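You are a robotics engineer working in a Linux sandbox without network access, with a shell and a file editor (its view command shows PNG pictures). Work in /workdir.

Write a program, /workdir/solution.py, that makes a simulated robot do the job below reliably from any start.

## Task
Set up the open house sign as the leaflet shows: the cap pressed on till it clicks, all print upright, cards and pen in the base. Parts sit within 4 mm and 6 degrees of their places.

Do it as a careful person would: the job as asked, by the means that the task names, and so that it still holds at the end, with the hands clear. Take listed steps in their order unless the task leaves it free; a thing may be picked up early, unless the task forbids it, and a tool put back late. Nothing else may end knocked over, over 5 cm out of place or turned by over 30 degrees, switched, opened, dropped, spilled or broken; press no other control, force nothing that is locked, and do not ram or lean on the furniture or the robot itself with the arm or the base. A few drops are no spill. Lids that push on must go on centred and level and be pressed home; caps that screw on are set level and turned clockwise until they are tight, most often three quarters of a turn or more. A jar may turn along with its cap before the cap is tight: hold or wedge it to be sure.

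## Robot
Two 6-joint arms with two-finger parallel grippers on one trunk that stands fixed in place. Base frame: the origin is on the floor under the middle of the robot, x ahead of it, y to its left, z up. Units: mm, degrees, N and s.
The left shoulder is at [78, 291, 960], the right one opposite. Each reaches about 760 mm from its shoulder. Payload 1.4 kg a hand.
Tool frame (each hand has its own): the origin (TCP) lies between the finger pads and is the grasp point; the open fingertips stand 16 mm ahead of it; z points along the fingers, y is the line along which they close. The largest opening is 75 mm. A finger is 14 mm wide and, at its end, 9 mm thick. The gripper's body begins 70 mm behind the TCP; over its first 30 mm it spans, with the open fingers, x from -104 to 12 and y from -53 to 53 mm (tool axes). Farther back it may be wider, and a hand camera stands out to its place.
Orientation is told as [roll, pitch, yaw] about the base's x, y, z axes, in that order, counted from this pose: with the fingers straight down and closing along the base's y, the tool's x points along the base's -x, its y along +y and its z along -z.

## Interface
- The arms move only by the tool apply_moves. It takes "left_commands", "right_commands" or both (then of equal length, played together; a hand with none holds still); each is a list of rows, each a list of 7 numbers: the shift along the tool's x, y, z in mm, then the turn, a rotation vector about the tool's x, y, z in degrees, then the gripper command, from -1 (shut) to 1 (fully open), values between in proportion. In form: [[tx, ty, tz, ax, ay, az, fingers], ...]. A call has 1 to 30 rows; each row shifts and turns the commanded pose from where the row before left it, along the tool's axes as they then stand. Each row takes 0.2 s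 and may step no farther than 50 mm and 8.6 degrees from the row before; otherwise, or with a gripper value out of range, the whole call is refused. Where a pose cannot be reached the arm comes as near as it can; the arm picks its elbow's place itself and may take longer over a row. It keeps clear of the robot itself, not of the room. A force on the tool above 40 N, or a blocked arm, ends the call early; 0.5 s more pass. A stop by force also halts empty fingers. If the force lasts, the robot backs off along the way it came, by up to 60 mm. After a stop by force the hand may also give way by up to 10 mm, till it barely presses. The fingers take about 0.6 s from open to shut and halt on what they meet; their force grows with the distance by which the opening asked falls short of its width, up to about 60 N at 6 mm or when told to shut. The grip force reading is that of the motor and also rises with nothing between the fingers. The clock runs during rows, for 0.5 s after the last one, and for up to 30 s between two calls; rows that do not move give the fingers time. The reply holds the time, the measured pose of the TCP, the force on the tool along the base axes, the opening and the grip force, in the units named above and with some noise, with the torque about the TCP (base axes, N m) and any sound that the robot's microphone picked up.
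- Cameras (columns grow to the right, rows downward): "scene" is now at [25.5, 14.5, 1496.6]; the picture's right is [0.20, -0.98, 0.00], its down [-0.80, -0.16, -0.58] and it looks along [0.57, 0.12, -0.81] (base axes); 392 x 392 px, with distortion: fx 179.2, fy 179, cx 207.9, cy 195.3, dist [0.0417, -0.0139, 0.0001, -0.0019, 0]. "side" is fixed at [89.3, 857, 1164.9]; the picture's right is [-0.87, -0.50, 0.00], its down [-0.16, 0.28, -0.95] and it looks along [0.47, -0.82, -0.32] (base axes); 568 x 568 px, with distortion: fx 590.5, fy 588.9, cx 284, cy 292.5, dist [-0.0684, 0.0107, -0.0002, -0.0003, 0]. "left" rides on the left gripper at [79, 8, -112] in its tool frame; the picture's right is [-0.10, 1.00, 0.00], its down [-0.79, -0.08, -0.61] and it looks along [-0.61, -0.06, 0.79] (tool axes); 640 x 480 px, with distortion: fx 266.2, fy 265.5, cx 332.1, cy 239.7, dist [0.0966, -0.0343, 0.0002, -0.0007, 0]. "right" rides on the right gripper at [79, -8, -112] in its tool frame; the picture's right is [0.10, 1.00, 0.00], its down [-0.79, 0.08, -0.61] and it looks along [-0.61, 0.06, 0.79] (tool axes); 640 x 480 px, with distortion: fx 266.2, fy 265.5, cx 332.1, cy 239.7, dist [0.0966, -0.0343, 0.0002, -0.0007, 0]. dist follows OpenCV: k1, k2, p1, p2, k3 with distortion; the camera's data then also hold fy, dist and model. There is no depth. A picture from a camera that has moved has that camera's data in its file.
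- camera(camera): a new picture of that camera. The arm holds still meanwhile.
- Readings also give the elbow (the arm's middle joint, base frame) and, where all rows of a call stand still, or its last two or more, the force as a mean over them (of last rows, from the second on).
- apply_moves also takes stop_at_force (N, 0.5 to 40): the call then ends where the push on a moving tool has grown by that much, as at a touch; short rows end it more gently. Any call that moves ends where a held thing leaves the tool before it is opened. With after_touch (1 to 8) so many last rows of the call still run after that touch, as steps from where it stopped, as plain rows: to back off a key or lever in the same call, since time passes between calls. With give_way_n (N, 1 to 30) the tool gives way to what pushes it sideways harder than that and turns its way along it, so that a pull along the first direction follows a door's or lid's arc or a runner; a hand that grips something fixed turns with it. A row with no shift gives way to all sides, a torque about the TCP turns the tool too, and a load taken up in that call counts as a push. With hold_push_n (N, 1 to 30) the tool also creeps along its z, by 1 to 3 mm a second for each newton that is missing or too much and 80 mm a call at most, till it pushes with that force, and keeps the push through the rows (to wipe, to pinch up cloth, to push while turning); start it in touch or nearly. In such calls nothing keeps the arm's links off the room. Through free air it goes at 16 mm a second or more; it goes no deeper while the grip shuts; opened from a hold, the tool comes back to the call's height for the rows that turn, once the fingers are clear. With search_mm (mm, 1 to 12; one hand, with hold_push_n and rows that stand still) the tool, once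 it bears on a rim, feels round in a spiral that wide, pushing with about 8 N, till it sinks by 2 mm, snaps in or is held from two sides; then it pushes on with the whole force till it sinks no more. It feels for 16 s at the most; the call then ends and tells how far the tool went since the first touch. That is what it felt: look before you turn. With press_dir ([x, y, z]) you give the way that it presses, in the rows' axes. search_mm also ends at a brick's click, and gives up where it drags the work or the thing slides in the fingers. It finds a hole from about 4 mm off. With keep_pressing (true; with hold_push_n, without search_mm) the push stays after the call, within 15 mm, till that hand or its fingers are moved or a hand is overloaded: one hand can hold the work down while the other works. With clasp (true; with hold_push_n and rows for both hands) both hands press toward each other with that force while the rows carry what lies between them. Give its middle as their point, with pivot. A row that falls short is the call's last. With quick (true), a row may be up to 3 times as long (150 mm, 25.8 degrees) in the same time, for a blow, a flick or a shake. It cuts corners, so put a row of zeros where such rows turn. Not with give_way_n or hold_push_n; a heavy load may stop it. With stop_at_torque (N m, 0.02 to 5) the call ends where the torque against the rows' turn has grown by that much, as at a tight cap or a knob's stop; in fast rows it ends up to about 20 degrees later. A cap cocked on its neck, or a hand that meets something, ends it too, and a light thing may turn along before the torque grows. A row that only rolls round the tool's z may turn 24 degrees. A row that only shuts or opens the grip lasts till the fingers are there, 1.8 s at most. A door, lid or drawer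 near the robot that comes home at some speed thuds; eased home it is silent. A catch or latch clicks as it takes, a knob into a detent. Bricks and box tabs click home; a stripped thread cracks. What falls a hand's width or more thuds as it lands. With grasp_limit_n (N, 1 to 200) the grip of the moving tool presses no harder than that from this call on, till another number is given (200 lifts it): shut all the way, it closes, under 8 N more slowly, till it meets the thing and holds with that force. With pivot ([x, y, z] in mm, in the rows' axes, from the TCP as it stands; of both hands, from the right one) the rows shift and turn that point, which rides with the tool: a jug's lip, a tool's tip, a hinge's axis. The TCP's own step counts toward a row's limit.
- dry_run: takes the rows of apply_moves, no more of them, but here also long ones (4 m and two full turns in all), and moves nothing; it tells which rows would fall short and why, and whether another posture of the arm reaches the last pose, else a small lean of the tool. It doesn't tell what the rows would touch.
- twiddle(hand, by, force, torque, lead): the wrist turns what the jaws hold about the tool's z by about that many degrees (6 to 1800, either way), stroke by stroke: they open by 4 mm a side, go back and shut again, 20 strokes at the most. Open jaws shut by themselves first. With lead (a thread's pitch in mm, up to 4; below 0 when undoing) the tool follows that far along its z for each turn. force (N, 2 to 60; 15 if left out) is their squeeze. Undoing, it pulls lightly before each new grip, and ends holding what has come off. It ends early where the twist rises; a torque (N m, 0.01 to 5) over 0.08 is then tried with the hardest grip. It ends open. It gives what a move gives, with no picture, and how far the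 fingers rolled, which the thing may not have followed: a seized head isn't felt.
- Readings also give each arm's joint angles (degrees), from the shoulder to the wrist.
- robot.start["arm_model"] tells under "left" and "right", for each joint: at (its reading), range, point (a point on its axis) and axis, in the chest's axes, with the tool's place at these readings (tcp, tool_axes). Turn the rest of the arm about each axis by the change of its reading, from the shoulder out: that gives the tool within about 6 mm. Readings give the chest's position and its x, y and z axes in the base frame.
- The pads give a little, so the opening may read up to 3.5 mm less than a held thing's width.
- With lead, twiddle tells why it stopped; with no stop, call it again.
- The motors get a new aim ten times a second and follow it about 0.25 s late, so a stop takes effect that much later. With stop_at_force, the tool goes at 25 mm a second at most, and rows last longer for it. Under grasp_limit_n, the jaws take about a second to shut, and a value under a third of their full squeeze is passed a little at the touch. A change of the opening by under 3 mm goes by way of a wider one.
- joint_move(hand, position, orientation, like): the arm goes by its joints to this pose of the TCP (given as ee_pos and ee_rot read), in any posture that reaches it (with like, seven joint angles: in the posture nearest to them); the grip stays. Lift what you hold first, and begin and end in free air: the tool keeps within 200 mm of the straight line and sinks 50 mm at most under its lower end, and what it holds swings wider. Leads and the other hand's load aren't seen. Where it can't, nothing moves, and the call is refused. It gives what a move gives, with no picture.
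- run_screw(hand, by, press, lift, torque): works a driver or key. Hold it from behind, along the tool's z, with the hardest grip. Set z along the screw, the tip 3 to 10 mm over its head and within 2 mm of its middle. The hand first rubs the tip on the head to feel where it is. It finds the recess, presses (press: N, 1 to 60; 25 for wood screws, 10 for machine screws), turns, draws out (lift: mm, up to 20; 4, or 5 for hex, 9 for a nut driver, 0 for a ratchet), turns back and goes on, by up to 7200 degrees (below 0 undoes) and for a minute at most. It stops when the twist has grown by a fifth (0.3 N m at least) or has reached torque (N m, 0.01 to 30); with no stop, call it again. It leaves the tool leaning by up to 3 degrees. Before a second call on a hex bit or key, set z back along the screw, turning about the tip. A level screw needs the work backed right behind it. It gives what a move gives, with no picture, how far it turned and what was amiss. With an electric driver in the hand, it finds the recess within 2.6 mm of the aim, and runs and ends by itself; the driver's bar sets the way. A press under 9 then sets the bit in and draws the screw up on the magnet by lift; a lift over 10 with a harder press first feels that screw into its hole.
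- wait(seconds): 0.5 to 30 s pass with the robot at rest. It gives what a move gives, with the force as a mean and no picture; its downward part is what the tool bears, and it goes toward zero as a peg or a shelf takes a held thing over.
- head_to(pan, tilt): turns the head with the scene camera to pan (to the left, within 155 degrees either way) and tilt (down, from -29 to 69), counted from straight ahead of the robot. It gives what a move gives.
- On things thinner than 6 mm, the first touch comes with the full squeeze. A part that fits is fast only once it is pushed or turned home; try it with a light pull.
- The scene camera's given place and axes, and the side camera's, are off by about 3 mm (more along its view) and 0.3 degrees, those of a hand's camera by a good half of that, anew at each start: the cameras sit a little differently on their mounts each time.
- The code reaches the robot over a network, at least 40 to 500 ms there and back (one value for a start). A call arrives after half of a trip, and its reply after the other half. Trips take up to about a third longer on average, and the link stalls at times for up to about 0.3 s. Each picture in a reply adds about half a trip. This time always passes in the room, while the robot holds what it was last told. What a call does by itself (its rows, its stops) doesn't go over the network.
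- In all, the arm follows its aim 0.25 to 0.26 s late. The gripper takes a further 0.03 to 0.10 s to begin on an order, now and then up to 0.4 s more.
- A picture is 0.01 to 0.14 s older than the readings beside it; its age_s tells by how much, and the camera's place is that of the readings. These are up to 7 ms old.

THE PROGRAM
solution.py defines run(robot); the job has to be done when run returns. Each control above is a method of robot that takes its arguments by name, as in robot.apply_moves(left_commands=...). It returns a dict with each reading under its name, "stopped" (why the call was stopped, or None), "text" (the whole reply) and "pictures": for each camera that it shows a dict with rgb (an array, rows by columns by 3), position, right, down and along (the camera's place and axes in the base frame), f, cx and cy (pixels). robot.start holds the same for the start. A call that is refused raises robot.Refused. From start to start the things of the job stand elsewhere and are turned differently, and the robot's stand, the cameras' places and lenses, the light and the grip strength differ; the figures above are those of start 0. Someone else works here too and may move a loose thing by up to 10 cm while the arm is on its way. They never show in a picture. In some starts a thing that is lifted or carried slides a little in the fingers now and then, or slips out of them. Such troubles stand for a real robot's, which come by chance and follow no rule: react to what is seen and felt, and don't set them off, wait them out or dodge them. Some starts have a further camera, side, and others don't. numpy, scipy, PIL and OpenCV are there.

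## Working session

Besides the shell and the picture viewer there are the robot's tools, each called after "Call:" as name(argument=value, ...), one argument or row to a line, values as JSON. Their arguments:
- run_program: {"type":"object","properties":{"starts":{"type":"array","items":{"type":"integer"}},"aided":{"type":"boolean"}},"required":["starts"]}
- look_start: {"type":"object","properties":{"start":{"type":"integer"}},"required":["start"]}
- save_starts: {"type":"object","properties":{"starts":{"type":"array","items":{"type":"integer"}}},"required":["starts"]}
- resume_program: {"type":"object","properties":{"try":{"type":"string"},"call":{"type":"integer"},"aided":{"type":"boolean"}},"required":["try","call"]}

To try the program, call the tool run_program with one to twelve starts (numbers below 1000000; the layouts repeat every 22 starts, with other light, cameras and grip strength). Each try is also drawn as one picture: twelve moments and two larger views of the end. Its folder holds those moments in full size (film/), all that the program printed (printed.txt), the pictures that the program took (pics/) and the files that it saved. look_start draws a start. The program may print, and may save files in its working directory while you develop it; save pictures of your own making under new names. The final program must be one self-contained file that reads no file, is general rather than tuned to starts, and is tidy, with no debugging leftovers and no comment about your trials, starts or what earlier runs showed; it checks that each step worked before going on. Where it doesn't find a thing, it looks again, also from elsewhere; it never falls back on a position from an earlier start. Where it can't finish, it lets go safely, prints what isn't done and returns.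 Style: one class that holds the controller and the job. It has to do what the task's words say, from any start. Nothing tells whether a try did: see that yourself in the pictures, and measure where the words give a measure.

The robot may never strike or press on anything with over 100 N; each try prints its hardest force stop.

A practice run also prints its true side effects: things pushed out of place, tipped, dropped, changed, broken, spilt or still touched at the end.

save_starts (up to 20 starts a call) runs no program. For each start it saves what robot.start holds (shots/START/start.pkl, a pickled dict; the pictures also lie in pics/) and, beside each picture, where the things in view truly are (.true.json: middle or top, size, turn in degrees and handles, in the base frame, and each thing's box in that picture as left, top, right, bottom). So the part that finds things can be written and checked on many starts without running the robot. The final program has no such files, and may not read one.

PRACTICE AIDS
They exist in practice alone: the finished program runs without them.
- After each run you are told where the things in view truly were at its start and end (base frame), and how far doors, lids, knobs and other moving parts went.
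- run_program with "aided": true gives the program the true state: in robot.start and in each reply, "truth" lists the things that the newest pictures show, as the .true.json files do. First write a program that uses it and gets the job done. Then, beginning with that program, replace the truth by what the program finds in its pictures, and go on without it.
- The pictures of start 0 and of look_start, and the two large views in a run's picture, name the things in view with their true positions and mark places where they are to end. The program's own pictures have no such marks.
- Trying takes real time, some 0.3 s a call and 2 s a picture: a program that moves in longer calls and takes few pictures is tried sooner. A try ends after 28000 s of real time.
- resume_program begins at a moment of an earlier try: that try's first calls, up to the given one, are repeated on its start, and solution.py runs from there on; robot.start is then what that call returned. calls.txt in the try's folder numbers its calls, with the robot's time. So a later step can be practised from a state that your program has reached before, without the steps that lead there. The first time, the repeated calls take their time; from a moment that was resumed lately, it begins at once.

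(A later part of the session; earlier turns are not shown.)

```bash
cd /workdir; ls; ls src dev tools; wc -l src/*.py dev/*.py; cat solution.py
```

```text
dev
geo.pkl
geo0.pkl
pics
runs
shots
solution.py
src
start0
tools
view
dev:
__pycache__
aik.py
colours.npy
core.py
ctl0.py
dbg.py
e1.py
e2.py
e3.py
kin.py
lenses.pkl
sol_resume.py
vis0.py
x0.py

src:
a_geom.py
b_shapes.py
c_vision.py
d_job.py
e_class.py
f_plan.py
g_work.py
h_run.py

tools:
ba.py
ba2.py
bloom.py
build.sh
cal.py
col.py
col2.py
col3.py
data.py
dia.py
fall.sh
fnd.py
fr.py
fr2.py
l.sh
land.py
lay.py
leaf.py
m.py
maps.py
mont.py
plan2.py
plan_all.py
qual.py
rect.py
t1.py
t2.py
t3.py
t4.py
t5.py
t6.py
t7.py
z.py
   166 src/a_geom.py
   189 src/b_shapes.py
   262 src/c_vision.py
   100 src/d_job.py
   521 src/e_class.py
   127 src/f_plan.py
   237 src/g_work.py
    63 src/h_run.py
    21 dev/aik.py
  1665 dev/core.py
    59 dev/ctl0.py
    95 dev/dbg.py
    76 dev/e1.py
    17 dev/e2.py
    14 dev/e3.py
    44 dev/kin.py
    10 dev/sol_resume.py
   137 dev/vis0.py
    12 dev/x0.py
  3815 total
import os; os.environ['OMP_NUM_THREADS']='1'
import sys,traceback; sys.path.insert(0,'/workdir/dev')
from dbg import *
def run(robot):
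    s=Debug(robot)
    try:
        s.find_everything(); pickle.dump(s.robot.truth,open('truth.pkl','wb')); s.save('surveyed')
    except Exception: s.log(traceback.format_exc())
    finally: s.end()
```

```bash
cd /workdir; cat src/a_geom.py src/b_shapes.py
```

```text
"""Sets up the open house sign: base, post, arm, cap, panel, strip, cards and pen.

The parts' edges are fitted to the pictures, and one Kalman filter keeps both their poses and
the errors of the arms' readings. Grasps, hand-overs and ways are planned from that estimate.
Units are mm, N and degrees; only rotation vectors and twists are in radians.
"""
import itertools
from types import SimpleNamespace as Record

import cv2
import numpy as np
from scipy import ndimage
from scipy.linalg import block_diag
from scipy.spatial.transform import Rotation

X, Y, Z = np.eye(3)
HANDS = ('left', 'right')
OTHER = {'left': 'right', 'right': 'left'}
TABLE = 740.0


# ---------------------------------------------------------------- rigid motions

def unit(v):
    v = np.asarray(v, float)
    return v / np.maximum(np.linalg.norm(v, axis=-1, keepdims=True), 1e-12)


def skew(v):
    return np.cross(np.eye(3), np.asarray(v, float)[..., None, :])


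def shift(offset):
    offset = np.asarray(offset, float)
    pose = np.tile(np.eye(4), offset.shape[:-1] + (1, 1))
    pose[..., :3, 3] = offset
    return pose


def turn(axis, degrees):
    angle = np.radians(degrees)[..., None, None]
    k = skew(axis)
    pose = shift(np.zeros(angle.shape[:-2] + (3,)))
    pose[..., :3, :3] += np.sin(angle) * k + (1 - np.cos(angle)) * (k @ k)
    return pose


def frame(origin, z, towards_x):
    """The pose at origin with this z axis and its x axis as near to towards_x as may be."""
    z = unit(z)
    y = unit(np.cross(z, towards_x))
    pose = shift(origin + 0 * y)
    pose[..., :3, :3] = np.stack(np.broadcast_arrays(np.cross(y, z), y, z), -1)
    return pose


def inverse(pose):
    back = shift(-np.einsum('...ji,...j->...i', pose[..., :3, :3], pose[..., :3, 3]))
    back[..., :3, :3] = np.swapaxes(pose[..., :3, :3], -1, -2)
    return back


def carry(pose, points):
    """Points of the pose's frame in the outer frame; many poses give many sets of points."""
    moved = np.asarray(points, float) @ np.swapaxes(pose[..., :3, :3], -1, -2)
    return moved + (pose[..., None, :3, 3] if np.ndim(points) > 1 else pose[..., :3, 3])


def motion(twist):
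    pose = shift(twist[:3])
    pose[:3, :3] = Rotation.from_rotvec(np.array(twist[3:])).as_matrix()
    return pose


def twist_of(pose):
    return np.r_[pose[:3, 3], Rotation.from_matrix(pose[:3, :3]).as_rotvec()]


def adjoint(pose):
    r = pose[:3, :3]
    return np.block([[r, skew(pose[:3, 3]) @ r], [0 * r, r]])


def spread(mm, degrees):
    """Standard deviations of a twist."""
    return np.r_[np.broadcast_to(mm, 3), np.radians(np.broadcast_to(degrees, 3))]


def size_of(covariance):
    """The doubt of a twist in mm; its angles count as at the end of 25 mm."""
    return np.sqrt(np.diag(covariance) @ np.repeat((1, 25 ** 2), 3))


def apart(a, b, point=(0, 0, 0)):
    """How far two poses differ: in mm at the point, and in degrees."""
    cosine = (np.einsum('...ij,...ij->...', a[..., :3, :3], b[..., :3, :3]) - 1) / 2
    return (np.linalg.norm(carry(a, point) - carry(b, point), axis=-1),
            np.degrees(np.arccos(np.clip(cosine, -1, 1))))


# ---------------------------------------------------------------- the arms

SIDE = {'left': -1, 'right': 1}
SHOULDER = {hand: np.array([60., -300. * side, 960.]) for hand, side in SIDE.items()}
LINKS = np.array([[0, 0, 0], [20, 0, 0], [0, 0, 264], [-60, 0, 245], [0, 0, 74], [0, 0, 0.]])
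TCP = np.array([44, 0, 166.3])
LIMITS = np.array([[-148, 173], [-88, 118], [2, 175], [-88, 88], [2, 178], [-118, 118.]])
STIFFNESS = np.array([80, 80, 80, 10, 10, 10.])           # N m per radian
FRICTION = np.array([[.4, .33, .3, 1.1, .97, .85], [0, .135, .14, .2, 0, 0]])   # degrees of lag: plain, per N m
JERK = np.array([.12, .27, .35, .28, .15, .17])           # degrees by which a sticking joint misses its aim
SWEEP = np.array([1, 1, .7, .4, .4, .2])                  # how much a degree of each joint moves the arm
FINGERS_DOWN = np.diag([-1., 1., -1.])
FINGERTIP = 16.
OPEN = 75.


def chain(hand, q):
    """The tool's pose, and a point and the axis of each joint, for joint angles q."""
    side = SIDE[hand]
    pose = shift(SHOULDER[hand])
    points, axes = [], []
    for j, axis in enumerate((Z * side, Y, Y, Y, X * side, Z * side)):
        pose = pose @ shift(LINKS[j]) @ turn(axis, q[..., j] - (90 if j == 4 else 0))
        points.append(pose[..., :3, 3])
        axes.append(pose[..., :3, :3] @ axis)
    return pose @ shift(TCP), np.stack(points, -2), np.stack(axes, -2)


def jacobian(hand, q, point):
    """Speed of a point that rides with the tool, and the tool's spin, per radian of each joint."""
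    _, points, axes = chain(hand, q)
    return np.vstack([np.cross(axes, point - points).T, axes.T])


def solve_joints(hand, pose):
    """Joint angles for poses of the tool, and the mm that the elbow could still stretch."""
    mirror = np.array([1, SIDE[hand], 1])
    x, z = pose[..., :3, 0] * mirror, pose[..., :3, 2] * mirror
    wrist = (pose[..., :3, 3] - SHOULDER[hand]) * mirror - TCP[2] * z - TCP[0] * x
    pan = np.arctan2(wrist[..., 1], wrist[..., 0])
    c, s = np.cos(pan), np.sin(pan)
    (z_out, z_side), (x_out, x_side) = [(v[..., 0] * c + v[..., 1] * s, v[..., 1] * c - v[..., 0] * s)
                                        for v in (z, x)]
    pitch = np.arctan2(-z[..., 2], z_out)
    swing = -np.arcsin(np.clip(z_side, -1, 1))
    c, s = np.cos(pitch), np.sin(pitch)
    roll = np.arctan2((x_out * c - x[..., 2] * s) * np.sin(swing) + x_side * np.cos(swing),
                      -x_out * s - x[..., 2] * c)
    out = np.hypot(wrist[..., 0], wrist[..., 1]) - LINKS[1, 0] - LINKS[4, 2] * c
    up = wrist[..., 2] + LINKS[4, 2] * s
    upper, fore, span = LINKS[2, 2], np.linalg.norm(LINKS[3]), np.hypot(out, up)
    bend = np.arccos(np.clip((span ** 2 - upper ** 2 - fore ** 2) / (2 * upper * fore), -1, 1))
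    lift = np.arctan2(out, up) - np.arctan2(fore * np.sin(bend), upper + fore * np.cos(bend))
    elbow = bend + np.arctan2(-LINKS[3, 0], LINKS[3, 2])
    q = np.stack([pan, lift, elbow, pitch + np.pi / 2 - lift - elbow, swing + np.pi / 2, roll], -1)
    return np.degrees(q), upper + fore - span


def gravity_torque(points, axes, tool):
    """The arm's own weight about each joint, N m."""
    masses = ((1, 1.2, points[..., 1:3, :].mean(-2)), (2, 1., points[..., 2:4, :].mean(-2)),
              (4, .5, points[..., 4, :]), (5, .9, carry(tool, (-44, 0, -100))))
    return sum((np.arange(6) <= last) * (np.cross(centre[..., None, :] - points, -Z) * axes).sum(-1) * kg * 9.81e-3
               for last, kg, centre in masses)


# ---------------------------------------------------------------- shapes
# A part's frame has x to the right, y to the back and z up, as it stands in the finished sign.

# Brightness, warmth and redness beside the table's, as logarithms: means, then spreads.
COLOURS = {'table': ((.03, 0, -.01), (.25, .07, .025)), 'paper': ((.25, -.38, -.02), (.42, .15, .04)),
           'brown': ((-.62, .06, .12), (.33, .15, .05)), 'hole': ((-1.45, .08, .2), (.5, .25, .1)),
           'gold': ((-.4, .45, -.06), (.4, .35, .08)), 'black': ((-1.15, -.2, .03), (.4, .22, .06)),
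           'navy': ((-.85, -.7, .14), (.35, .22, .13)), 'red': ((-.75, .7, .65), (.35, .25, .2))}
HUES = list(COLOURS) + ['white']


def quad(x0, x1, y0, y1, z):
    return np.array([[x0, y0, z], [x1, y0, z], [x1, y1, z], [x0, y1, z]], float)


def square(width, z, x=0, y=0):
    return quad(x - width / 2, x + width / 2, y - width / 2, y + width / 2, z)


def circle(centre, radius, u, v):
    angles = np.arange(12) * np.pi / 6
    return centre + radius * 1.023 * (np.outer(np.cos(angles), u) + np.outer(np.sin(angles), v))


def edge(a, b, face=0 * Z, other_face=0 * Z, radii=(0, 0), outline=False):
    """A row: the ends, the normals of the faces beside it, a rod's radii, whether only an outline shows."""
    return np.r_[a, b, face, other_face, radii, outline]


def dots(points, colour, face, other_face=None):
    """Rows: a place and its colour. With two faces, a place beside their edge that lacks the colour."""
    rest = np.r_[face, face if other_face is None else other_face, HUES.index(colour), other_face is None]
    return [np.r_[point, rest] for point in points]


def piece(edges=(), solids=(), boxes=(), marks=()):
    return Record(edges=list(edges), solids=list(solids), boxes=list(boxes), dots=list(marks))


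def prism(low, high, colour=None, draw='bottom top sides', outline=False):
    """The convex solid between two quads."""
    corners = np.vstack([low, high])
    faces = [low, high] + [np.array([low[i - 1], low[i], high[i], high[i - 1]]) for i in range(4)]
    normals = [unit(np.cross(f[2] - f[0], f[3] - f[1])) for f in faces]
    normals = [n * np.sign(n @ (f.mean(0) - corners.mean(0))) for n, f in zip(normals, faces)]
    made = piece(solids=[[np.r_[n, n @ f[0]] for n, f in zip(normals, faces)]],
                 boxes=[[corners.min(0), corners.max(0)]])

    def fractions(a, b):
        count = min(int(np.linalg.norm(b - a) / 22) + 1, 6)
        return (np.arange(count)[:, None] + .5) / count

    for i in range(4):
        for kind, a, b, m, n in (('bottom', low[i - 1], low[i], 0, 2 + i), ('top', high[i - 1], high[i], 1, 2 + i),
                                 ('sides', low[i], high[i], 2 + i, 2 + (i + 1) % 4)):
            if kind in draw:
                made.edges.append(edge(a, b, normals[m], normals[n], outline=outline))
            if colour and (kind in draw or not draw):
                beside = a + (b - a) * fractions(a, b) + 4 * (normals[m] + normals[n])
                made.dots += dots(beside, colour, normals[m], normals[n])
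    for f, n in zip(faces, normals):
        if colour and min(np.linalg.norm(f[1] - f[0]), np.linalg.norm(f[2] - f[1])) > 8:
            made.dots += dots([(f[0] * (1 - s) + f[1] * s) * (1 - t) + (f[3] * (1 - s) + f[2] * s) * t
                               for s in fractions(f[0], f[1]) for t in fractions(f[1], f[2])], colour, n)
    return made


def block(x0, x1, y0, y1, z0, z1, *args, **kwargs):
    return prism(quad(x0, x1, y0, y1, z0), quad(x0, x1, y0, y1, z1), *args, **kwargs)


def rim(corners):
    return piece(edge(a, b, Z, Z) for a, b in zip(corners, np.roll(corners, 1, 0)))


def rod(points, *radii):
    radii = np.broadcast_to(radii, 2)
    return piece(edge(a, b, radii=radii * s) for a, b in zip(points, points[1:]) for s in (1, -1))


def paint(colour, face, *points):
    return piece(marks=dots(points, colour, face))


def shape(*pieces, boxes=None):
    """Edges and coloured dots for the cameras, solids that hide things, boxes and balls that collide."""
    made = Record(**{key: np.array([row for p in pieces for row in getattr(p, key)], float)
                     for key in ('edges', 'solids', 'boxes', 'dots')})
    if boxes is not None:
        made.boxes = np.array(boxes, float)
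    made.dots = made.dots.reshape(-1, 11)
    depth = (np.einsum('sfk,nk->nsf', made.solids[..., :3], made.dots[:, :3]) - made.solids[..., 3]).max(2)
    made.dots = made.dots[np.where(made.dots[:, 10] > 0, depth.min(1) > -.5, depth.min(1) > 3)]
    low, high = made.boxes[:, 0].min(0), made.boxes[:, 1].max(0)
    made.centre = (low + high) / 2
    made.corners = np.array([c for box in made.boxes for c in itertools.product(*box.T)])
    made.points = np.unique([p for a, b in made.boxes for p in itertools.product(
        *[np.linspace(s, t, int((t - s) / 40) + 2) for s, t in zip(a, b)])], axis=0)
    return made


SOCKET = np.array([-90, 22, 38.])
SLOT = np.array([-5, -30, 38.])
PEN_HOLE = np.array([100, -30, 38.])
RINGS = np.array([[-50, 0, 127.], [50, 0, 127.]])
PEGS = np.array([[[x, -7, 12], [x, -27, 17.5]] for x in (65, 165)])

SHAPES = {
    'base': shape(block(-125, 125, -55, 55, 0, 38, 'brown'), rim(square(26.8, 38, *SOCKET[:2])),
                  rim(quad(-50.75, 40.75, -38.8, -21.2, 38)), rim(circle(PEN_HOLE, 6.9, X, Y)),
                  paint('hole', Z, *square(10, 38, *SOCKET[:2]), PEN_HOLE, *(SLOT + np.outer(range(-36, 37, 12), X))),
                  boxes=[[(-125, -21, 0), (125, 55, 38)], [(-125, -55, 0), (125, -39, 38)],
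                         [(-125, -55, 0), (-51, 55, 38)], [(41, -55, 0), (125, 55, 38)]]),
    'leaflet': shape(block(-210, 210, 0, 3, 0, 304, None, outline=True),
                     paint('paper', -Y, *[(x, 0, z) for x in (-200, -150, -60, -20) for z in range(15, 100, 20)],
                           *[(x, 0, z) for x in (-203, 203) for z in range(20, 300, 30)]),
                     paint('brown', -Y, *[(x, 0, z) for x in (45, 70, 150, 175) for z in (22, 34, 72)]),
                     piece(marks=dots([(x, 0, -14) for x in range(-200, 201, 25)]
                                      + [(x, 0, z) for x in (-220, 220) for z in range(20, 300, 30)], 'paper', -Y, Y))),
    'panel': shape(block(-80, 80, -1.5, 1.5, 0, 104.5, 'navy', outline=True),
                   *[rod(circle(ring, 8.3, X, Z)[np.arange(-2, 9)], 2.5) for ring in RINGS],
                   *[rod([ring - 21 * Z, ring - 12 * Z], 4) for ring in RINGS],
                   paint('gold', -Y, *[ring + offset for ring in RINGS for offset in (8.4 * X, -8.4 * X, -14 * Z)]),
                   boxes=[[(-80, -2.5, 0), (80, 2.5, 105)]] + [[r + (-11, -2.5, -22), r + (11, 2.5, 11)] for r in RINGS]),
    'strip': shape(block(-75, 75, -2, 2, 0, 42, 'red', outline=True)),
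    'arm': shape(prism(square(32, 0), square(32, 35), 'white'), rim(square(19, 35)),
                 block(-40, -15, -7, 7, 0, 23.7, 'white'), block(15, 205, -7, 7, 0, 23.7, 'white'),
                 *[block(x, x + 13, -5.5, 5.5, 24, 46, 'gold', '') for x in (36.5, 181)],
                 *[rod(peg, 2.9) for peg in PEGS],
                 piece(boxes=[[peg.min(0) - (3, 0, 3), peg.max(0) + (3, 0, 3)] for peg in PEGS])),
    'post': shape(prism(square(22.5, 0), square(25.9, 2), None, 'bottom'), prism(square(25.9, 2), square(25.9, 200), 'white'),
                  prism(square(17.9, 199), square(17.9, 253), 'white', 'top sides'),
                  prism(square(17.9, 253), square(15, 255), None, 'top')),
    'cards': shape(block(-44.5, 44.5, -8, 8, 0, 51, 'white'), paint('navy', -Y, (0, -8, 41), (-2, -8, 40), (2, -8, 40))),
    'pen': shape(rod([Z, 17 * Z], 1, 5.75), rod([17 * Z, 129 * Z], 5.75), rod([131 * Z, 133.5 * Z], 4.9, 2.2),
                 piece(edge(np.array([0, 0, z]) + 5.6 * v - 2.5 * u, np.array([0, 0, z]) + 5.6 * v + 2.5 * u, v, v)
                       for z in (17, 79, 84) for u, v in ((X, Y), (X, -Y), (Y, X), (Y, -X))),
                 prism(square(9, 19), square(9, 132), 'black', ''), prism(square(2, 0), square(9, 19), None, ''),
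                 paint('gold', -Y, (0, -3, 9), (0, -4, 12), (0, -4.5, 15))),
    'cap': shape(prism(square(32, 0), square(32, 19), 'white', 'bottom sides'), prism(square(35.7, 18.8), square(35.7, 20.3)),
                 prism(square(35.7, 20.3), square(13, 36), 'white', 'top sides')),
    'holder': shape(block(-90, 90, -45, 45, 0, 18, None, '')),
    'pen rest': shape(block(-24, 24, -43, -34, 0, 15, None, ''), block(-24, 24, 35, 45, 0, 15, None, ''),
                      block(-5, 5, -45, 45, 0, 6, None, '')),
}


def hand_solids(width):
    """What the gripper hides from a camera, in the tool's frame."""
    pieces = [block(-110, 16, -58, 58, -200, -66)]
    for s in (-1, 1):
        def section(x0, x1, thick, z):
            return quad(x0, x1, *sorted((s * (width / 2 - 1.2), s * (width / 2 + thick))), z)
        pieces += [prism(section(-110, 12, 34, -68), section(-38, 9, 18, -14)),
                   prism(section(-38, 9, 18, -15), section(-7, 8, 7, 18))]
    return np.array([p.solids[0] for p in pieces])


# Balls (x, z, radius) that fill one finger, and balls (x, y, z, radius) for the rest of the hand.
FINGER_BALLS = np.array([[-2, 12.5, 3.5], [2, 12.5, 3.5], [1, 5, 4.5], [-8, 5, 4.5], [0, -5, 6], [-14, -5, 6],
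                         [-2, -17, 8], [-28, -18, 8], [-5, -32, 11], [-27, -33, 11], [-48, -34, 10],
                         [-8, -48, 14], [-40, -50, 14], [-70, -52, 14], [-93, -58, 13]])
HAND_BALLS = np.array([[x, y, -76, 20] for x in (-86, -46, -6) for y in (-35, 0, 35)]
                      + [[-44, 0, z, 36] for z in (-105, -135)] + [[79, 0, -112, 22], [45, 0, -112, 10], [15, 0, -112, 10]])


def hand_balls(width):
    x, z, radius = FINGER_BALLS.T
    return np.vstack([np.c_[x, s * (width / 2 + radius), z, radius] for s in (-1, 1)] + [HAND_BALLS])


def arm_balls(points):
    """Centres and radii of balls along the upper arm, the forearm and the wrist."""
    shares = ((1, .6), (2, 0), (2, .25), (2, .5), (2, .75), (3, 0), (4, 0))
    centres = [points[..., j, :] * (1 - t) + points[..., j + 1, :] * t for j, t in shares]
    return np.stack(centres, -2), np.array([50, 55, 50, 45, 45, 52, 55.])


def box_distance(points, boxes):
    """Signed distance of points from the nearest of the boxes."""
    nearest = np.inf
    for low, high in boxes:
        out = np.maximum(low - points, points - high)
        deepest = np.maximum(np.maximum(out[..., 0], out[..., 1]), out[..., 2])
        out = np.maximum(out, 0)
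        nearest = np.minimum(nearest, np.sqrt(np.einsum('...k,...k->...', out, out)) + np.minimum(deepest, 0))
    return nearest
```

```bash
cd /workdir; cat src/c_vision.py
```

```text
# ---------------------------------------------------------------- pictures

GOOD_FIT = .58     # the share of a thing's edges that must show in a picture
GRID = 8.          # mm between the spots of the table that are searched
SPOT_GRID = (85, 170)
SPOTS = np.argwhere(np.ones((*SPOT_GRID, 1))) * GRID + (180, -500, TABLE)
FOUND = .2         # the score, by edges and colours, from which a match counts


def project(picture, lens, points):
    """Pixels of points for a camera at the pose lens."""
    local = (points - lens[:3, 3]) @ lens[:3, :3]
    depth = np.maximum(local[..., 2], 1)
    x, y = local[..., 0] / depth, local[..., 1] / depth
    k1, k2, p1, p2 = picture['dist'][:4]
    r2 = np.minimum(x * x + y * y, 2.6)
    gain = 1 + r2 * (k1 + k2 * r2)
    return np.stack([picture['f'] * (x * gain + 2 * p1 * x * y + p2 * (r2 + 2 * x * x)) + picture['cx'],
                     picture['fy'] * (y * gain + 2 * p2 * x * y + p1 * (r2 + 2 * y * y)) + picture['cy']], -1)


def sight_lines(picture, lens, pixels):
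    matrix = np.array([[picture['f'], 0, picture['cx']], [0, picture['fy'], picture['cy']], [0, 0, 1]])
    flat = cv2.undistortPoints(np.array(pixels, float).reshape(-1, 1, 2), matrix, np.array(picture['dist']))[:, 0]
    return unit(np.c_[flat, np.ones(len(flat))] @ lens[:3, :3].T)


def inside_picture(picture, pixels, border=4):
    rows, columns = picture['rgb'].shape[:2]
    return (pixels > border).all(-1) & (pixels < (columns - 1 - border, rows - 1 - border)).all(-1)


def placed(solids, pose):
    normals = solids[..., :3] @ pose[:3, :3].T
    return np.concatenate([normals, (solids[..., 3] + normals @ pose[:3, 3])[..., None]], -1)


def hidden(eye, points, solids):
    """Whether one of the convex solids lies between the eye and each point."""
    blocked = np.zeros(len(points), bool)
    for planes in solids:
        slope = planes[:, :3] @ (points - eye).T
        at = (planes[:, 3] - .4 - planes[:, :3] @ eye)[:, None] / np.where(abs(slope) < 1e-9, 1e-9, slope)
        blocked |= np.where(slope < 0, at, 0).max(0).clip(0) < np.where(slope < 0, 1, at).min(0).clip(max=1)
    return blocked


def develop(picture):
    """Adds the burnt-out pixels, linear light, log colours and, for eight directions, the distance to the nearest edge."""
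    rgb = picture['rgb'].astype(np.float32)
    picture['burnt'] = np.float32(rgb.min(2) > 248)
    picture['light'] = cv2.GaussianBlur((rgb / 255) ** 2.2, (0, 0), .6)
    soft = cv2.GaussianBlur(rgb, (0, 0), .7)
    red, green, blue = cv2.split(np.log(soft + 8))
    picture['colour'] = np.dstack([(red + green + blue) / 3, red - blue, red - 1.5 * green + .5 * blue])
    red, green, blue = cv2.split(np.log(soft + 25))
    tones = np.dstack([(red + green + blue) / 3, red - blue, (red + blue) / 2 - green])
    gx, gy = cv2.Sobel(tones, -1, 1, 0) / 8, cv2.Sobel(tones, -1, 0, 1) / 8
    xx, yy, xy = (gx * gx).sum(2), (gy * gy).sum(2), (gx * gy).sum(2)
    angle = np.arctan2(2 * xy, xx - yy) / 2
    size = 1000 * np.sqrt((xx + yy + np.hypot(xx - yy, 2 * xy)) / 2)
    edges = cv2.Canny((size * np.cos(angle)).astype(np.int16), (size * np.sin(angle)).astype(np.int16),
                      22, 40, L2gradient=True) > 0
    picture['distance'] = np.stack([
        cv2.distanceTransform(np.uint8(~(edges & (abs(np.sin(angle - k * np.pi / 8)) < .36))), cv2.DIST_L2, 3)
        for k in range(8)])
    return picture


def edge_samples(picture, lens, model, pose, solids):
    """Points on the model's visible edges: pixel, normal, edge number and pixels per twist of the pose."""
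    eye = carry(inverse(pose), lens[:3, 3])
    a, b, radii = model.edges[:, :3], model.edges[:, 3:6], model.edges[:, 12:14]
    side = unit(np.cross(b - a, a - eye))
    a, b = a + side * radii[:, :1], b + side * radii[:, 1:]
    counts = np.linalg.norm(np.cross(b - a, unit(a + b - 2 * eye)), axis=1) / np.linalg.norm((a + b) / 2 - eye, axis=1)
    counts = np.clip(np.round(counts * picture['f'] / 4.5), 0, 24).astype(int)
    which = np.repeat(np.arange(len(a)), counts)
    share = (np.arange(len(which)) - (counts.cumsum() - counts)[which] + .7) / (counts[which] + .4)
    local, along = a[which] + (b - a)[which] * share[:, None], unit(b - a)[which]
    rows, view = model.edges[which], unit(eye - local)
    one, two = (rows[:, 6:9] * view).sum(1), (rows[:, 9:12] * view).sum(1)
    shown = np.where(rows[:, 14] > 0, one * two < 0, (np.maximum(one, two) > .08) | (rows[:, 12] != 0))
    seen_from = inverse(pose) @ lens
    pixels = project(picture, seen_from, local)
    shown &= inside_picture(picture, pixels) & ((local - eye) @ seen_from[:3, 2] > 30)
    shown[shown] = ~hidden(lens[:3, 3], carry(pose, local[shown]), np.vstack([solids, placed(model.solids, pose)]))
    local, along, pixels = local[shown], along[shown], pixels[shown]
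    slope = np.stack([(project(picture, seen_from, local + .1 * axis) - pixels) / .1 for axis in (X, Y, Z)], -1)
    tangent = unit(np.einsum('nik,nk->ni', slope, along))
    return Record(pixels=pixels, normal=np.c_[-tangent[:, 1], tangent[:, 0]], which=which[shown],
                  slope=np.concatenate([slope, np.cross(local[:, None], slope)], -1))


def trust(samples):
    """The weight of each sample's offset; the errors along one edge are partly the same."""
    return 1 / (.3 ** 2 + .17 ** 2 * np.bincount(samples.which, minlength=1)[samples.which])


def swarm(picture, samples, root, rng):
    """The twist, within the prior whose covariance is root root', that lays the samples on edges."""
    rows, columns = picture['rgb'].shape[:2]
    some = rng.permutation(len(samples.pixels))[:200]
    kind = np.round(np.arctan2(*samples.normal[some].T[::-1]) / (np.pi / 8)).astype(int) % 8
    weight = np.bincount(samples.which)[samples.which[some]] ** -.5
    slope = (samples.slope[some] @ root).reshape(-1, 6)
    stiffness = slope.T @ slope / len(slope)
    width = np.sqrt(np.trace(stiffness))
    tries = np.vstack([np.zeros(6), rng.normal(size=(3000 if width > 4 else 600, 6))])
    for blur in np.geomspace(max(width / 3, 1.8), 1.3, 6 if width > 4 else 3):
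        at = np.rint(samples.pixels[some] + (tries @ slope.T).reshape(len(tries), -1, 2)).astype(int)
        gap = picture['distance'][kind, at[..., 1].clip(0, rows - 1), at[..., 0].clip(0, columns - 1)]
        score = 1 / (1 + (gap / blur) ** 2) @ weight / weight.sum() - .005 * (tries ** 2).sum(1)
        best = tries[np.argsort(-score)[:25]]
        scatter = np.linalg.cholesky(np.linalg.inv(stiffness * (2 / blur) ** 2 + 4 * np.eye(6)))
        tries = np.vstack([best, best[rng.integers(0, 25, 800)] + rng.normal(size=(800, 6)) @ scatter.T])
    return root @ best[0]


def edge_offsets(picture, samples, reach):
    """For each sample, how far along its normal the picture has an edge, and how clear that is."""
    steps = np.arange(-reach - 1, reach + 1.01, .5)
    across = samples.pixels[:, None] + samples.normal[:, None] * steps[:, None]
    tangent = samples.normal[:, None, ::-1] * (1, -1)
    profile = np.mean([cv2.remap(picture['light'], np.float32(across + tangent * s), None, cv2.INTER_CUBIC,
                                 borderMode=cv2.BORDER_REPLICATE) for s in (-1.4, 0, 1.4)], 0)
    change = profile[:, 2:] - profile[:, :-2]
    change = np.linalg.norm(change - .4 * change.mean(2, keepdims=True), axis=2)
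    change /= 2.2 * (profile.mean((1, 2))[:, None] + .006)
    before, here, after, steps = change[:, :-2], change[:, 1:-1], change[:, 2:], steps[2:-2]
    merit = ((here >= before) & (here > after) & (here > .015)) * here / (here + .05) * np.exp(-1.2 * (steps / reach) ** 2)
    best = np.arange(len(merit)), merit.argmax(1)
    before, here, after = before[best], here[best], after[best]
    return (steps[best[1]] + .25 * (before - after) / np.minimum(before - 2 * here + after, -1e-9),
            (merit[best] > 0) * here / (here + .03))


def align(picture, lens, model, start, prior, solids, rng):
    """Fits the model's edges near the pose start; None if too little of it is in view."""
    pose, root, firmness = start, np.linalg.cholesky(prior), block_diag(np.linalg.inv(prior), .4 ** -2)
    for share in (1, .3):
        samples = edge_samples(picture, lens, model, pose, solids)
        if len(samples.pixels) < 14:
            return None
        if share * np.sqrt(((samples.slope @ root) ** 2).sum(2).mean()) > 1:
            pose = pose @ motion(swarm(picture, samples, root * share, rng))
    glare = 0.     # how far burnt-out white spreads, beyond the usual half pixel, is fitted with the pose
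    for reach in (3, 2, 1.5, 1.5):
        samples = edge_samples(picture, lens, model, pose, solids)
        behind, ahead = [picture['burnt'][tuple(np.rint(samples.pixels + side * samples.normal).astype(int).T[::-1])]
                         for side in (-2.2, 2.2)]
        telling = behind * ahead == 0
        if telling.sum() < 14:
            return None
        samples.pixels += samples.normal * (behind - ahead)[:, None] * (.5 + glare)
        offsets, clarity = edge_offsets(picture, samples, reach)
        slope = np.c_[np.einsum('ni,nik->nk', samples.normal, samples.slope), behind - ahead]
        so_far, step = np.r_[twist_of(inverse(start) @ pose), glare], np.zeros(7)
        for scale in (reach / 2, reach / 3, reach / 3):
            weight = telling * clarity * trust(samples) / (1 + ((offsets - slope @ step) / scale) ** 2) ** 2
            total = slope.T * weight @ slope + firmness
            step = np.linalg.solve(total, slope.T @ (weight * offsets) - firmness @ so_far)
        pose, glare = pose @ motion(step[:6]), glare + step[6]
    total = total[:6, :6] - np.outer(total[6, :6], total[6, :6]) / total[6, 6]
    matched = (clarity > 0) & (abs(offsets - slope @ step) < .7)
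    return Record(pose=pose, information=total - firmness[:6, :6], evidence=total @ (so_far + step)[:6], count=telling.sum(),
                  quality=np.average(matched, weights=telling * np.bincount(samples.which)[samples.which] ** -.5))


def colour_maps(picture, table_colour):
    """For each colour, how sure it is that a pixel has it rather than the table's or some other, from 0 to 1.

    The white parts are told by being cooler than what is around them, for the table's sheen is white too.
    """
    relative = picture['colour'] - np.float32(table_colour)
    density = np.stack([(1 + (((relative - np.float32(mean)) / np.float32(width)) ** 2).sum(2) / 4) ** -3.5
                        / np.float32(np.prod(width)) for mean, width in COLOURS.values()])
    rivals = 5 + density[0] * np.float32(np.arange(len(density)) > 0)[:, None, None]
    warmth = relative[..., 1].clip(max=0)
    size = int(75 * picture['f'] / max(picture['lens'][2, 3] - TABLE, 200)) | 1
    cooler = cv2.morphologyEx(warmth, cv2.MORPH_CLOSE, np.ones((size, size), np.uint8)) - warmth
    white = (cooler / .2 - .3).clip(0, 1) * (3 + 2.5 * relative[..., 0]).clip(0, 1) * (2 - 14 * relative[..., 2]).clip(0, 1)
    return np.vstack([density / (density + rivals), white[None]])


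def pixels_of(picture, points):
    """Rows and columns of points in a prepared picture, and whether they lie in it."""
    pixels = np.rint(project(picture, picture['lens'], points)).astype(int)
    inside = inside_picture(picture, pixels, 0)
    return (pixels[..., 1] * inside, pixels[..., 0] * inside), inside


def colour_at(picture, points, hues):
    """The colour maps' values where the points show, and whether they show apart from all that is known."""
    at, inside = pixels_of(picture, points)
    return picture['maps'][(hues, *at)], inside & ~picture['known'][at]


def colour_score(pictures, model, poses):
    """Up to 1 for poses whose dots have their colours in the pictures and whose surroundings do not."""
    marks = model.dots
    kinds, points, back = np.c_[marks[:, 10], 1 - marks[:, 10]], carry(poses, marks[:, :3]), inverse(poses)
    count = .08 * kinds.sum(0)
    total = count * (0, .5)
    for picture in pictures:
        view = unit(carry(back, picture['lens'][:3, 3]) - model.centre)
        one, two = view @ marks[:, 3:6].T, view @ marks[:, 6:9].T
        value, shown = colour_at(picture, points, marks[:, 9].astype(int))
        shown &= np.where(marks[:, 10] > 0, one > .15, one * two < 0)
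        count, total = count + shown @ kinds, total + value * shown @ kinds
    return total / count @ (1, -1)


def likely_poses(pictures, model, rest, scope, rng):
    """The best few places, by colour, for a model that lies in the pose rest, turned by up to scope from the robot."""
    hue = np.bincount(model.dots[:, 9].astype(int)).argmax()
    centre = carry(rest, np.median(model.dots[(model.dots[:, 9] == hue) & (model.dots[:, 10] > 0), :3], 0))
    value, shown = np.array([colour_at(picture, SPOTS + centre * Z, hue) for picture in pictures]).swapaxes(0, 1)
    chance = ((value * shown).sum(0) / (shown.sum(0) + 1)) ** 3 + 1e-9
    extent = np.ptp(carry(rest, model.corners), axis=0)[:2]
    size = np.hypot(*extent)
    tries = rng.choice(SPOTS, 3000, p=chance / chance.sum()) + rng.uniform(-1, 1, (3000, 3)) * (5, 5, scope) - (0, 0, TABLE + 90)
    for step in (14, 10, 7, 4, 2.5, 1.5, 0):
        poses = shift(np.c_[tries[:, :2], np.full(len(tries), TABLE)]) @ turn(Z, tries[:, 2]) @ shift(-centre * (1, 1, 0)) @ rest
        scores = colour_score(pictures, model, poses) - (abs((tries[:, 2] + 270) % 360 - 180) > scope)
        best, free = [], np.ones(len(tries), bool)
        while free.any() and len(best) < (14 if step > 5 else 7):
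            best.append(np.flatnonzero(free)[scores[free].argmax()])
            gap = tries - tries[best[-1]]
            free &= (np.hypot(gap[:, 0], gap[:, 1]) > size / 4) | (np.cos(np.radians(gap[:, 2])) < .85)
        seeds = np.vstack([tries[best], tries[best[:3]] + (0, 0, 180)])
        noise = rng.normal(size=(len(seeds), 40, 3)) * rng.uniform(size=(len(seeds), 40, 3)) * step
        noise = carry(turn(Z, seeds[:, 2]), noise * np.r_[.6 + extent / 60, 150 / size])
        tries = np.vstack([seeds, *(seeds[:, None] + noise)])
    return [Record(score=scores[i], pose=poses[i], rest=rest) for i in best]


def logo_on_top(pictures, pose):
    """Whether the cards' dark logo shows in the upper half of their faces, in this pose, rather than in the lower."""
    darker = 0
    for picture, side in itertools.product(pictures, (-1, 1)):
        spots = carry(pose, [(x, 8 * side, z) for z in (41, 10) for x in (-2, 0, 2)])
        at, inside = pixels_of(picture, spots)
        if inside.all() and not picture['known'][at].any() and unit(picture['lens'][:3, 3] - spots[0]) @ pose[:3, 1] * side > .2:
            darker += picture['colour'][at][:, 0] @ np.repeat((-1, 1), 3)
    return darker > 0


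def clutter_boxes(pictures):
    """Boxes round the low things on the table that are not the job's: no picture shows the table through them."""
    cells = SPOTS + np.arange(1, 20)[:, None, None] * GRID * Z
    filled = np.ones(cells.shape[:2], bool)
    for picture in pictures:
        known = cv2.dilate(np.uint8(picture['known'] & ~picture['hands']), np.ones((13, 13))) > 0
        at, inside = pixels_of(picture, cells)
        filled &= ~(inside & ((known | (cv2.blur(picture['maps'][0], (3, 3)) > .4)) & ~picture['hands'])[at])
    height = np.logical_and.accumulate(filled).sum(0)
    labels, count = ndimage.label(ndimage.binary_opening(((height > 0) & (height < len(cells))).reshape(SPOT_GRID)))
    heaps = [labels.ravel() == label + 1 for label in range(count)]
    return [(SPOTS[heap].min(0), SPOTS[heap].max(0) + np.percentile(height[heap], 90) * GRID * Z)
            for heap in heaps if heap.sum() > 20]
```

```bash
cd /workdir; cat src/d_job.py
```

```text
# ---------------------------------------------------------------- how the parts lie, are held and are joined

def lying(name, attitude, height=0.):
    """The pose over the table's origin of a part that rests in this attitude."""
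    return shift(Z * (height - carry(attitude, SHAPES[name].corners)[:, 2].min())) @ attitude


def level(name, pose, rest):
    """The rest, turned and shifted over the table to come nearest to the pose."""
    r = (pose @ inverse(rest))[:3, :3]
    flat = turn(Z, np.degrees(np.arctan2(r[1, 0] - r[0, 1], r[0, 0] + r[1, 1]))) @ rest
    return shift((carry(pose, SHAPES[name].centre) - carry(flat, SHAPES[name].centre)) * (1, 1, 0)) @ flat


UPRIGHT = np.eye(4)
ON_BACK = turn(X, -90)
AS_LAID_OUT = {'base': UPRIGHT, 'panel': shift(6 * Z), 'leaflet': turn(X, -30), 'post': lying('post', ON_BACK),
               'arm': UPRIGHT, 'cards': lying('cards', ON_BACK), 'strip': shift(6 * Z), 'pen': shift(16 * Z) @ ON_BACK,
               'cap': UPRIGHT}
FACING = {'leaflet': 30, 'panel': 90, 'strip': 90}     # as laid out, they face the robot within so many degrees
RESTS = {name: [pose] for name, pose in AS_LAID_OUT.items()}
STANDS = {'panel': ('holder', shift((0, -28, -6))), 'strip': ('holder', shift((0, 28, -6))),
          'pen': ('pen rest', shift((0, 16, 67)) @ inverse(ON_BACK))}


def pinches(across, width, spots, towards, tilts, past, room=12., cost=0., leans=(0,)):
    """Grasps that close along across; the fingers point towards, tilted, and end past each spot."""
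    rows = []
    for spot, tilt, flip, lean in itertools.product(np.array(spots, float), tilts, (1, -1), leans):
        z = carry(turn(across, tilt), towards)
        grip = frame(spot + z * (past - FINGERTIP), z, np.cross(across * flip, z))
        leaning = shift(spot) @ turn(X, lean) @ shift(-spot) @ grip
        rows.append((grip, leaning, width, min(width + 2 * room, OPEN), cost + abs(lean) / 12))
    return rows


def grasp_table(name, *groups):
    grip, reach, width, opening, cost = map(np.array, zip(*itertools.chain(*groups)))
    centres, radii = placed_balls(grip, opening)
    free = (box_distance(centres, SHAPES[name].boxes) - radii).min(1) > -.5
    return Record(grip=grip[free], reach=reach[free], width=width[free], opening=opening[free], cost=cost[free])


def placed_balls(tools, width):
    """Centres and radii of the hand's balls for poses of the tool and openings."""
    shut = hand_balls(0)
    sideways = np.multiply.outer(width, (hand_balls(1) - shut)[:, 1])
    return carry(tools, shut[:, :3]) + sideways[..., None] * tools[..., None, :3, 1], shut[:, 3]


ALL_ROUND = range(0, 360, 15)
GRASPS = {
    'base': grasp_table('base', pinches(Y, 16.2, [(-5, -46.9, 38)], -Z, range(-45, 46, 15), 10, room=4)),
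    'post': grasp_table('post', *[pinches(across, 26, [(0, 0, z)], np.cross(across, Z), tilts, 9, cost=abs(z - 115) / 90)
                                  for across in (X, Y) for z in (85, 115, 145)
                                  for tilts in [[t + back for t in range(-40, 41, 10) for back in (0, 180)]]]),
    'arm': grasp_table('arm', pinches(Y, 32, [(0, 0, 20)], -Z, range(-70, 71, 10), 13),
                       pinches(Y, 14, [(100, 0, 13)], -Z, range(-60, 61, 15), 9, cost=1.)),
    'cap': grasp_table('cap', *[pinches(across, 36, [(0, 0, 19)], -Z, range(-60, 61, 10), 13) for across in (X, Y)]),
    'panel': grasp_table('panel', pinches(X, 22, RINGS, Y, range(-50, 1, 10), 5, room=9)),
    'strip': grasp_table('strip', *[pinches(Y, 4, [(x, 0, 34)], -Z, range(-75, 76, 15), 9, room=8, cost=abs(x) / 150,
                                            leans=(0, 6, 12)) for x in (-45, 0, 45)]),
    'cards': grasp_table('cards', pinches(Z, 51, [(x, 0, 25.5) for x in (-28, 28)], Y, range(-30, 31, 15), 4.5),
                         pinches(Y, 16, [(x, 0, 39) for x in (-25, 0, 25)], -Z, range(-60, 61, 15), 9, room=8)),
    'pen': grasp_table('pen', pinches(X, 11.5, [(0, 0, z) for z in (65, 85)], Y, range(-40, 41, 10), 7),
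                       *[pinches(carry(turn(Z, roll), X), 11.5, [(0, 0, z)], carry(turn(Z, roll), Y), range(-60, 61, 30), 7, cost=1.)
                         for roll in (90., 180., 270.) for z in (50, 110)]),
}


def join(on, seat, depth, tolerance, mouth=0 * Z, turns=(0,), out=Z, short=0., lean=0., push=8., play=.6):
    """How a part joins another: its mouth comes in against out, and it is let go short of its seat and leaning."""
    out = unit(out)
    return Record(on=on, seat=shift(seat), let_go=shift(seat + short * out) @ turn(X, lean), depth=depth - short,
                  tolerance=tolerance, mouth=mouth, turns=turn(Z, np.array(turns, float)), out=out, push=push, play=play)


JOINS = {
    'post': join('base', SOCKET - 33 * Z, 33, spread((1.3, 1.3, 3), 2), turns=range(0, 360, 90)),
    'arm': join('post', 200 * Z, 55, spread((1.1, 1.1, 3), 2)),
    'cap': join('post', 239 * Z, 16, spread((1.1, 1.1, 3), 2), turns=range(0, 360, 90), push=20, play=.05),
    'panel': join('arm', np.array([115, -11, 13.1]) - RINGS.mean(0), 21, spread((1.4, 3, 1.4), (6, 1.3, 2)), RINGS.mean(0),
                  out=PEGS[0, 1] - PEGS[0, 0], short=5, push=0, play=(3, .3, .5)),
    'strip': join('arm', np.array([115, 0, 24.]), 22, spread((1.1, .9, 3), (3, 1.5, .8)), push=4),
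    'cards': join('base', SLOT - 13 * Z, 13, spread((1, 1, 3), (3, 2, 1.1)), short=7, lean=10, push=4),
    'pen': join('base', PEN_HOLE - 30 * Z, 30, spread((2, 2, 3), (2, 2, 20)), turns=range(0, 360, 20), short=4, push=4),
}


def lineage(name):
    """The part and all that bear it."""
    return [name] + (lineage(JOINS[name].on) if name in JOINS else [])


WEIGHT = {'base': 6., 'post': .8, 'arm': .5, 'cap': .15, 'panel': .6, 'strip': .2, 'cards': .5, 'pen': .2}
SURROUNDINGS = np.array([[(-300, -380, 0), (130, 380, 950)], [(880, -2000, 0), (2000, 2000, 2000)]], float)
UNSEEN = np.array([[(200, -2000, 0), (900, 2000, 890)], [(640, -2000, 0), (900, 2000, 1020)]], float)
PARKED = np.array([-45, 0, 90, 70, 90, 0.])
```

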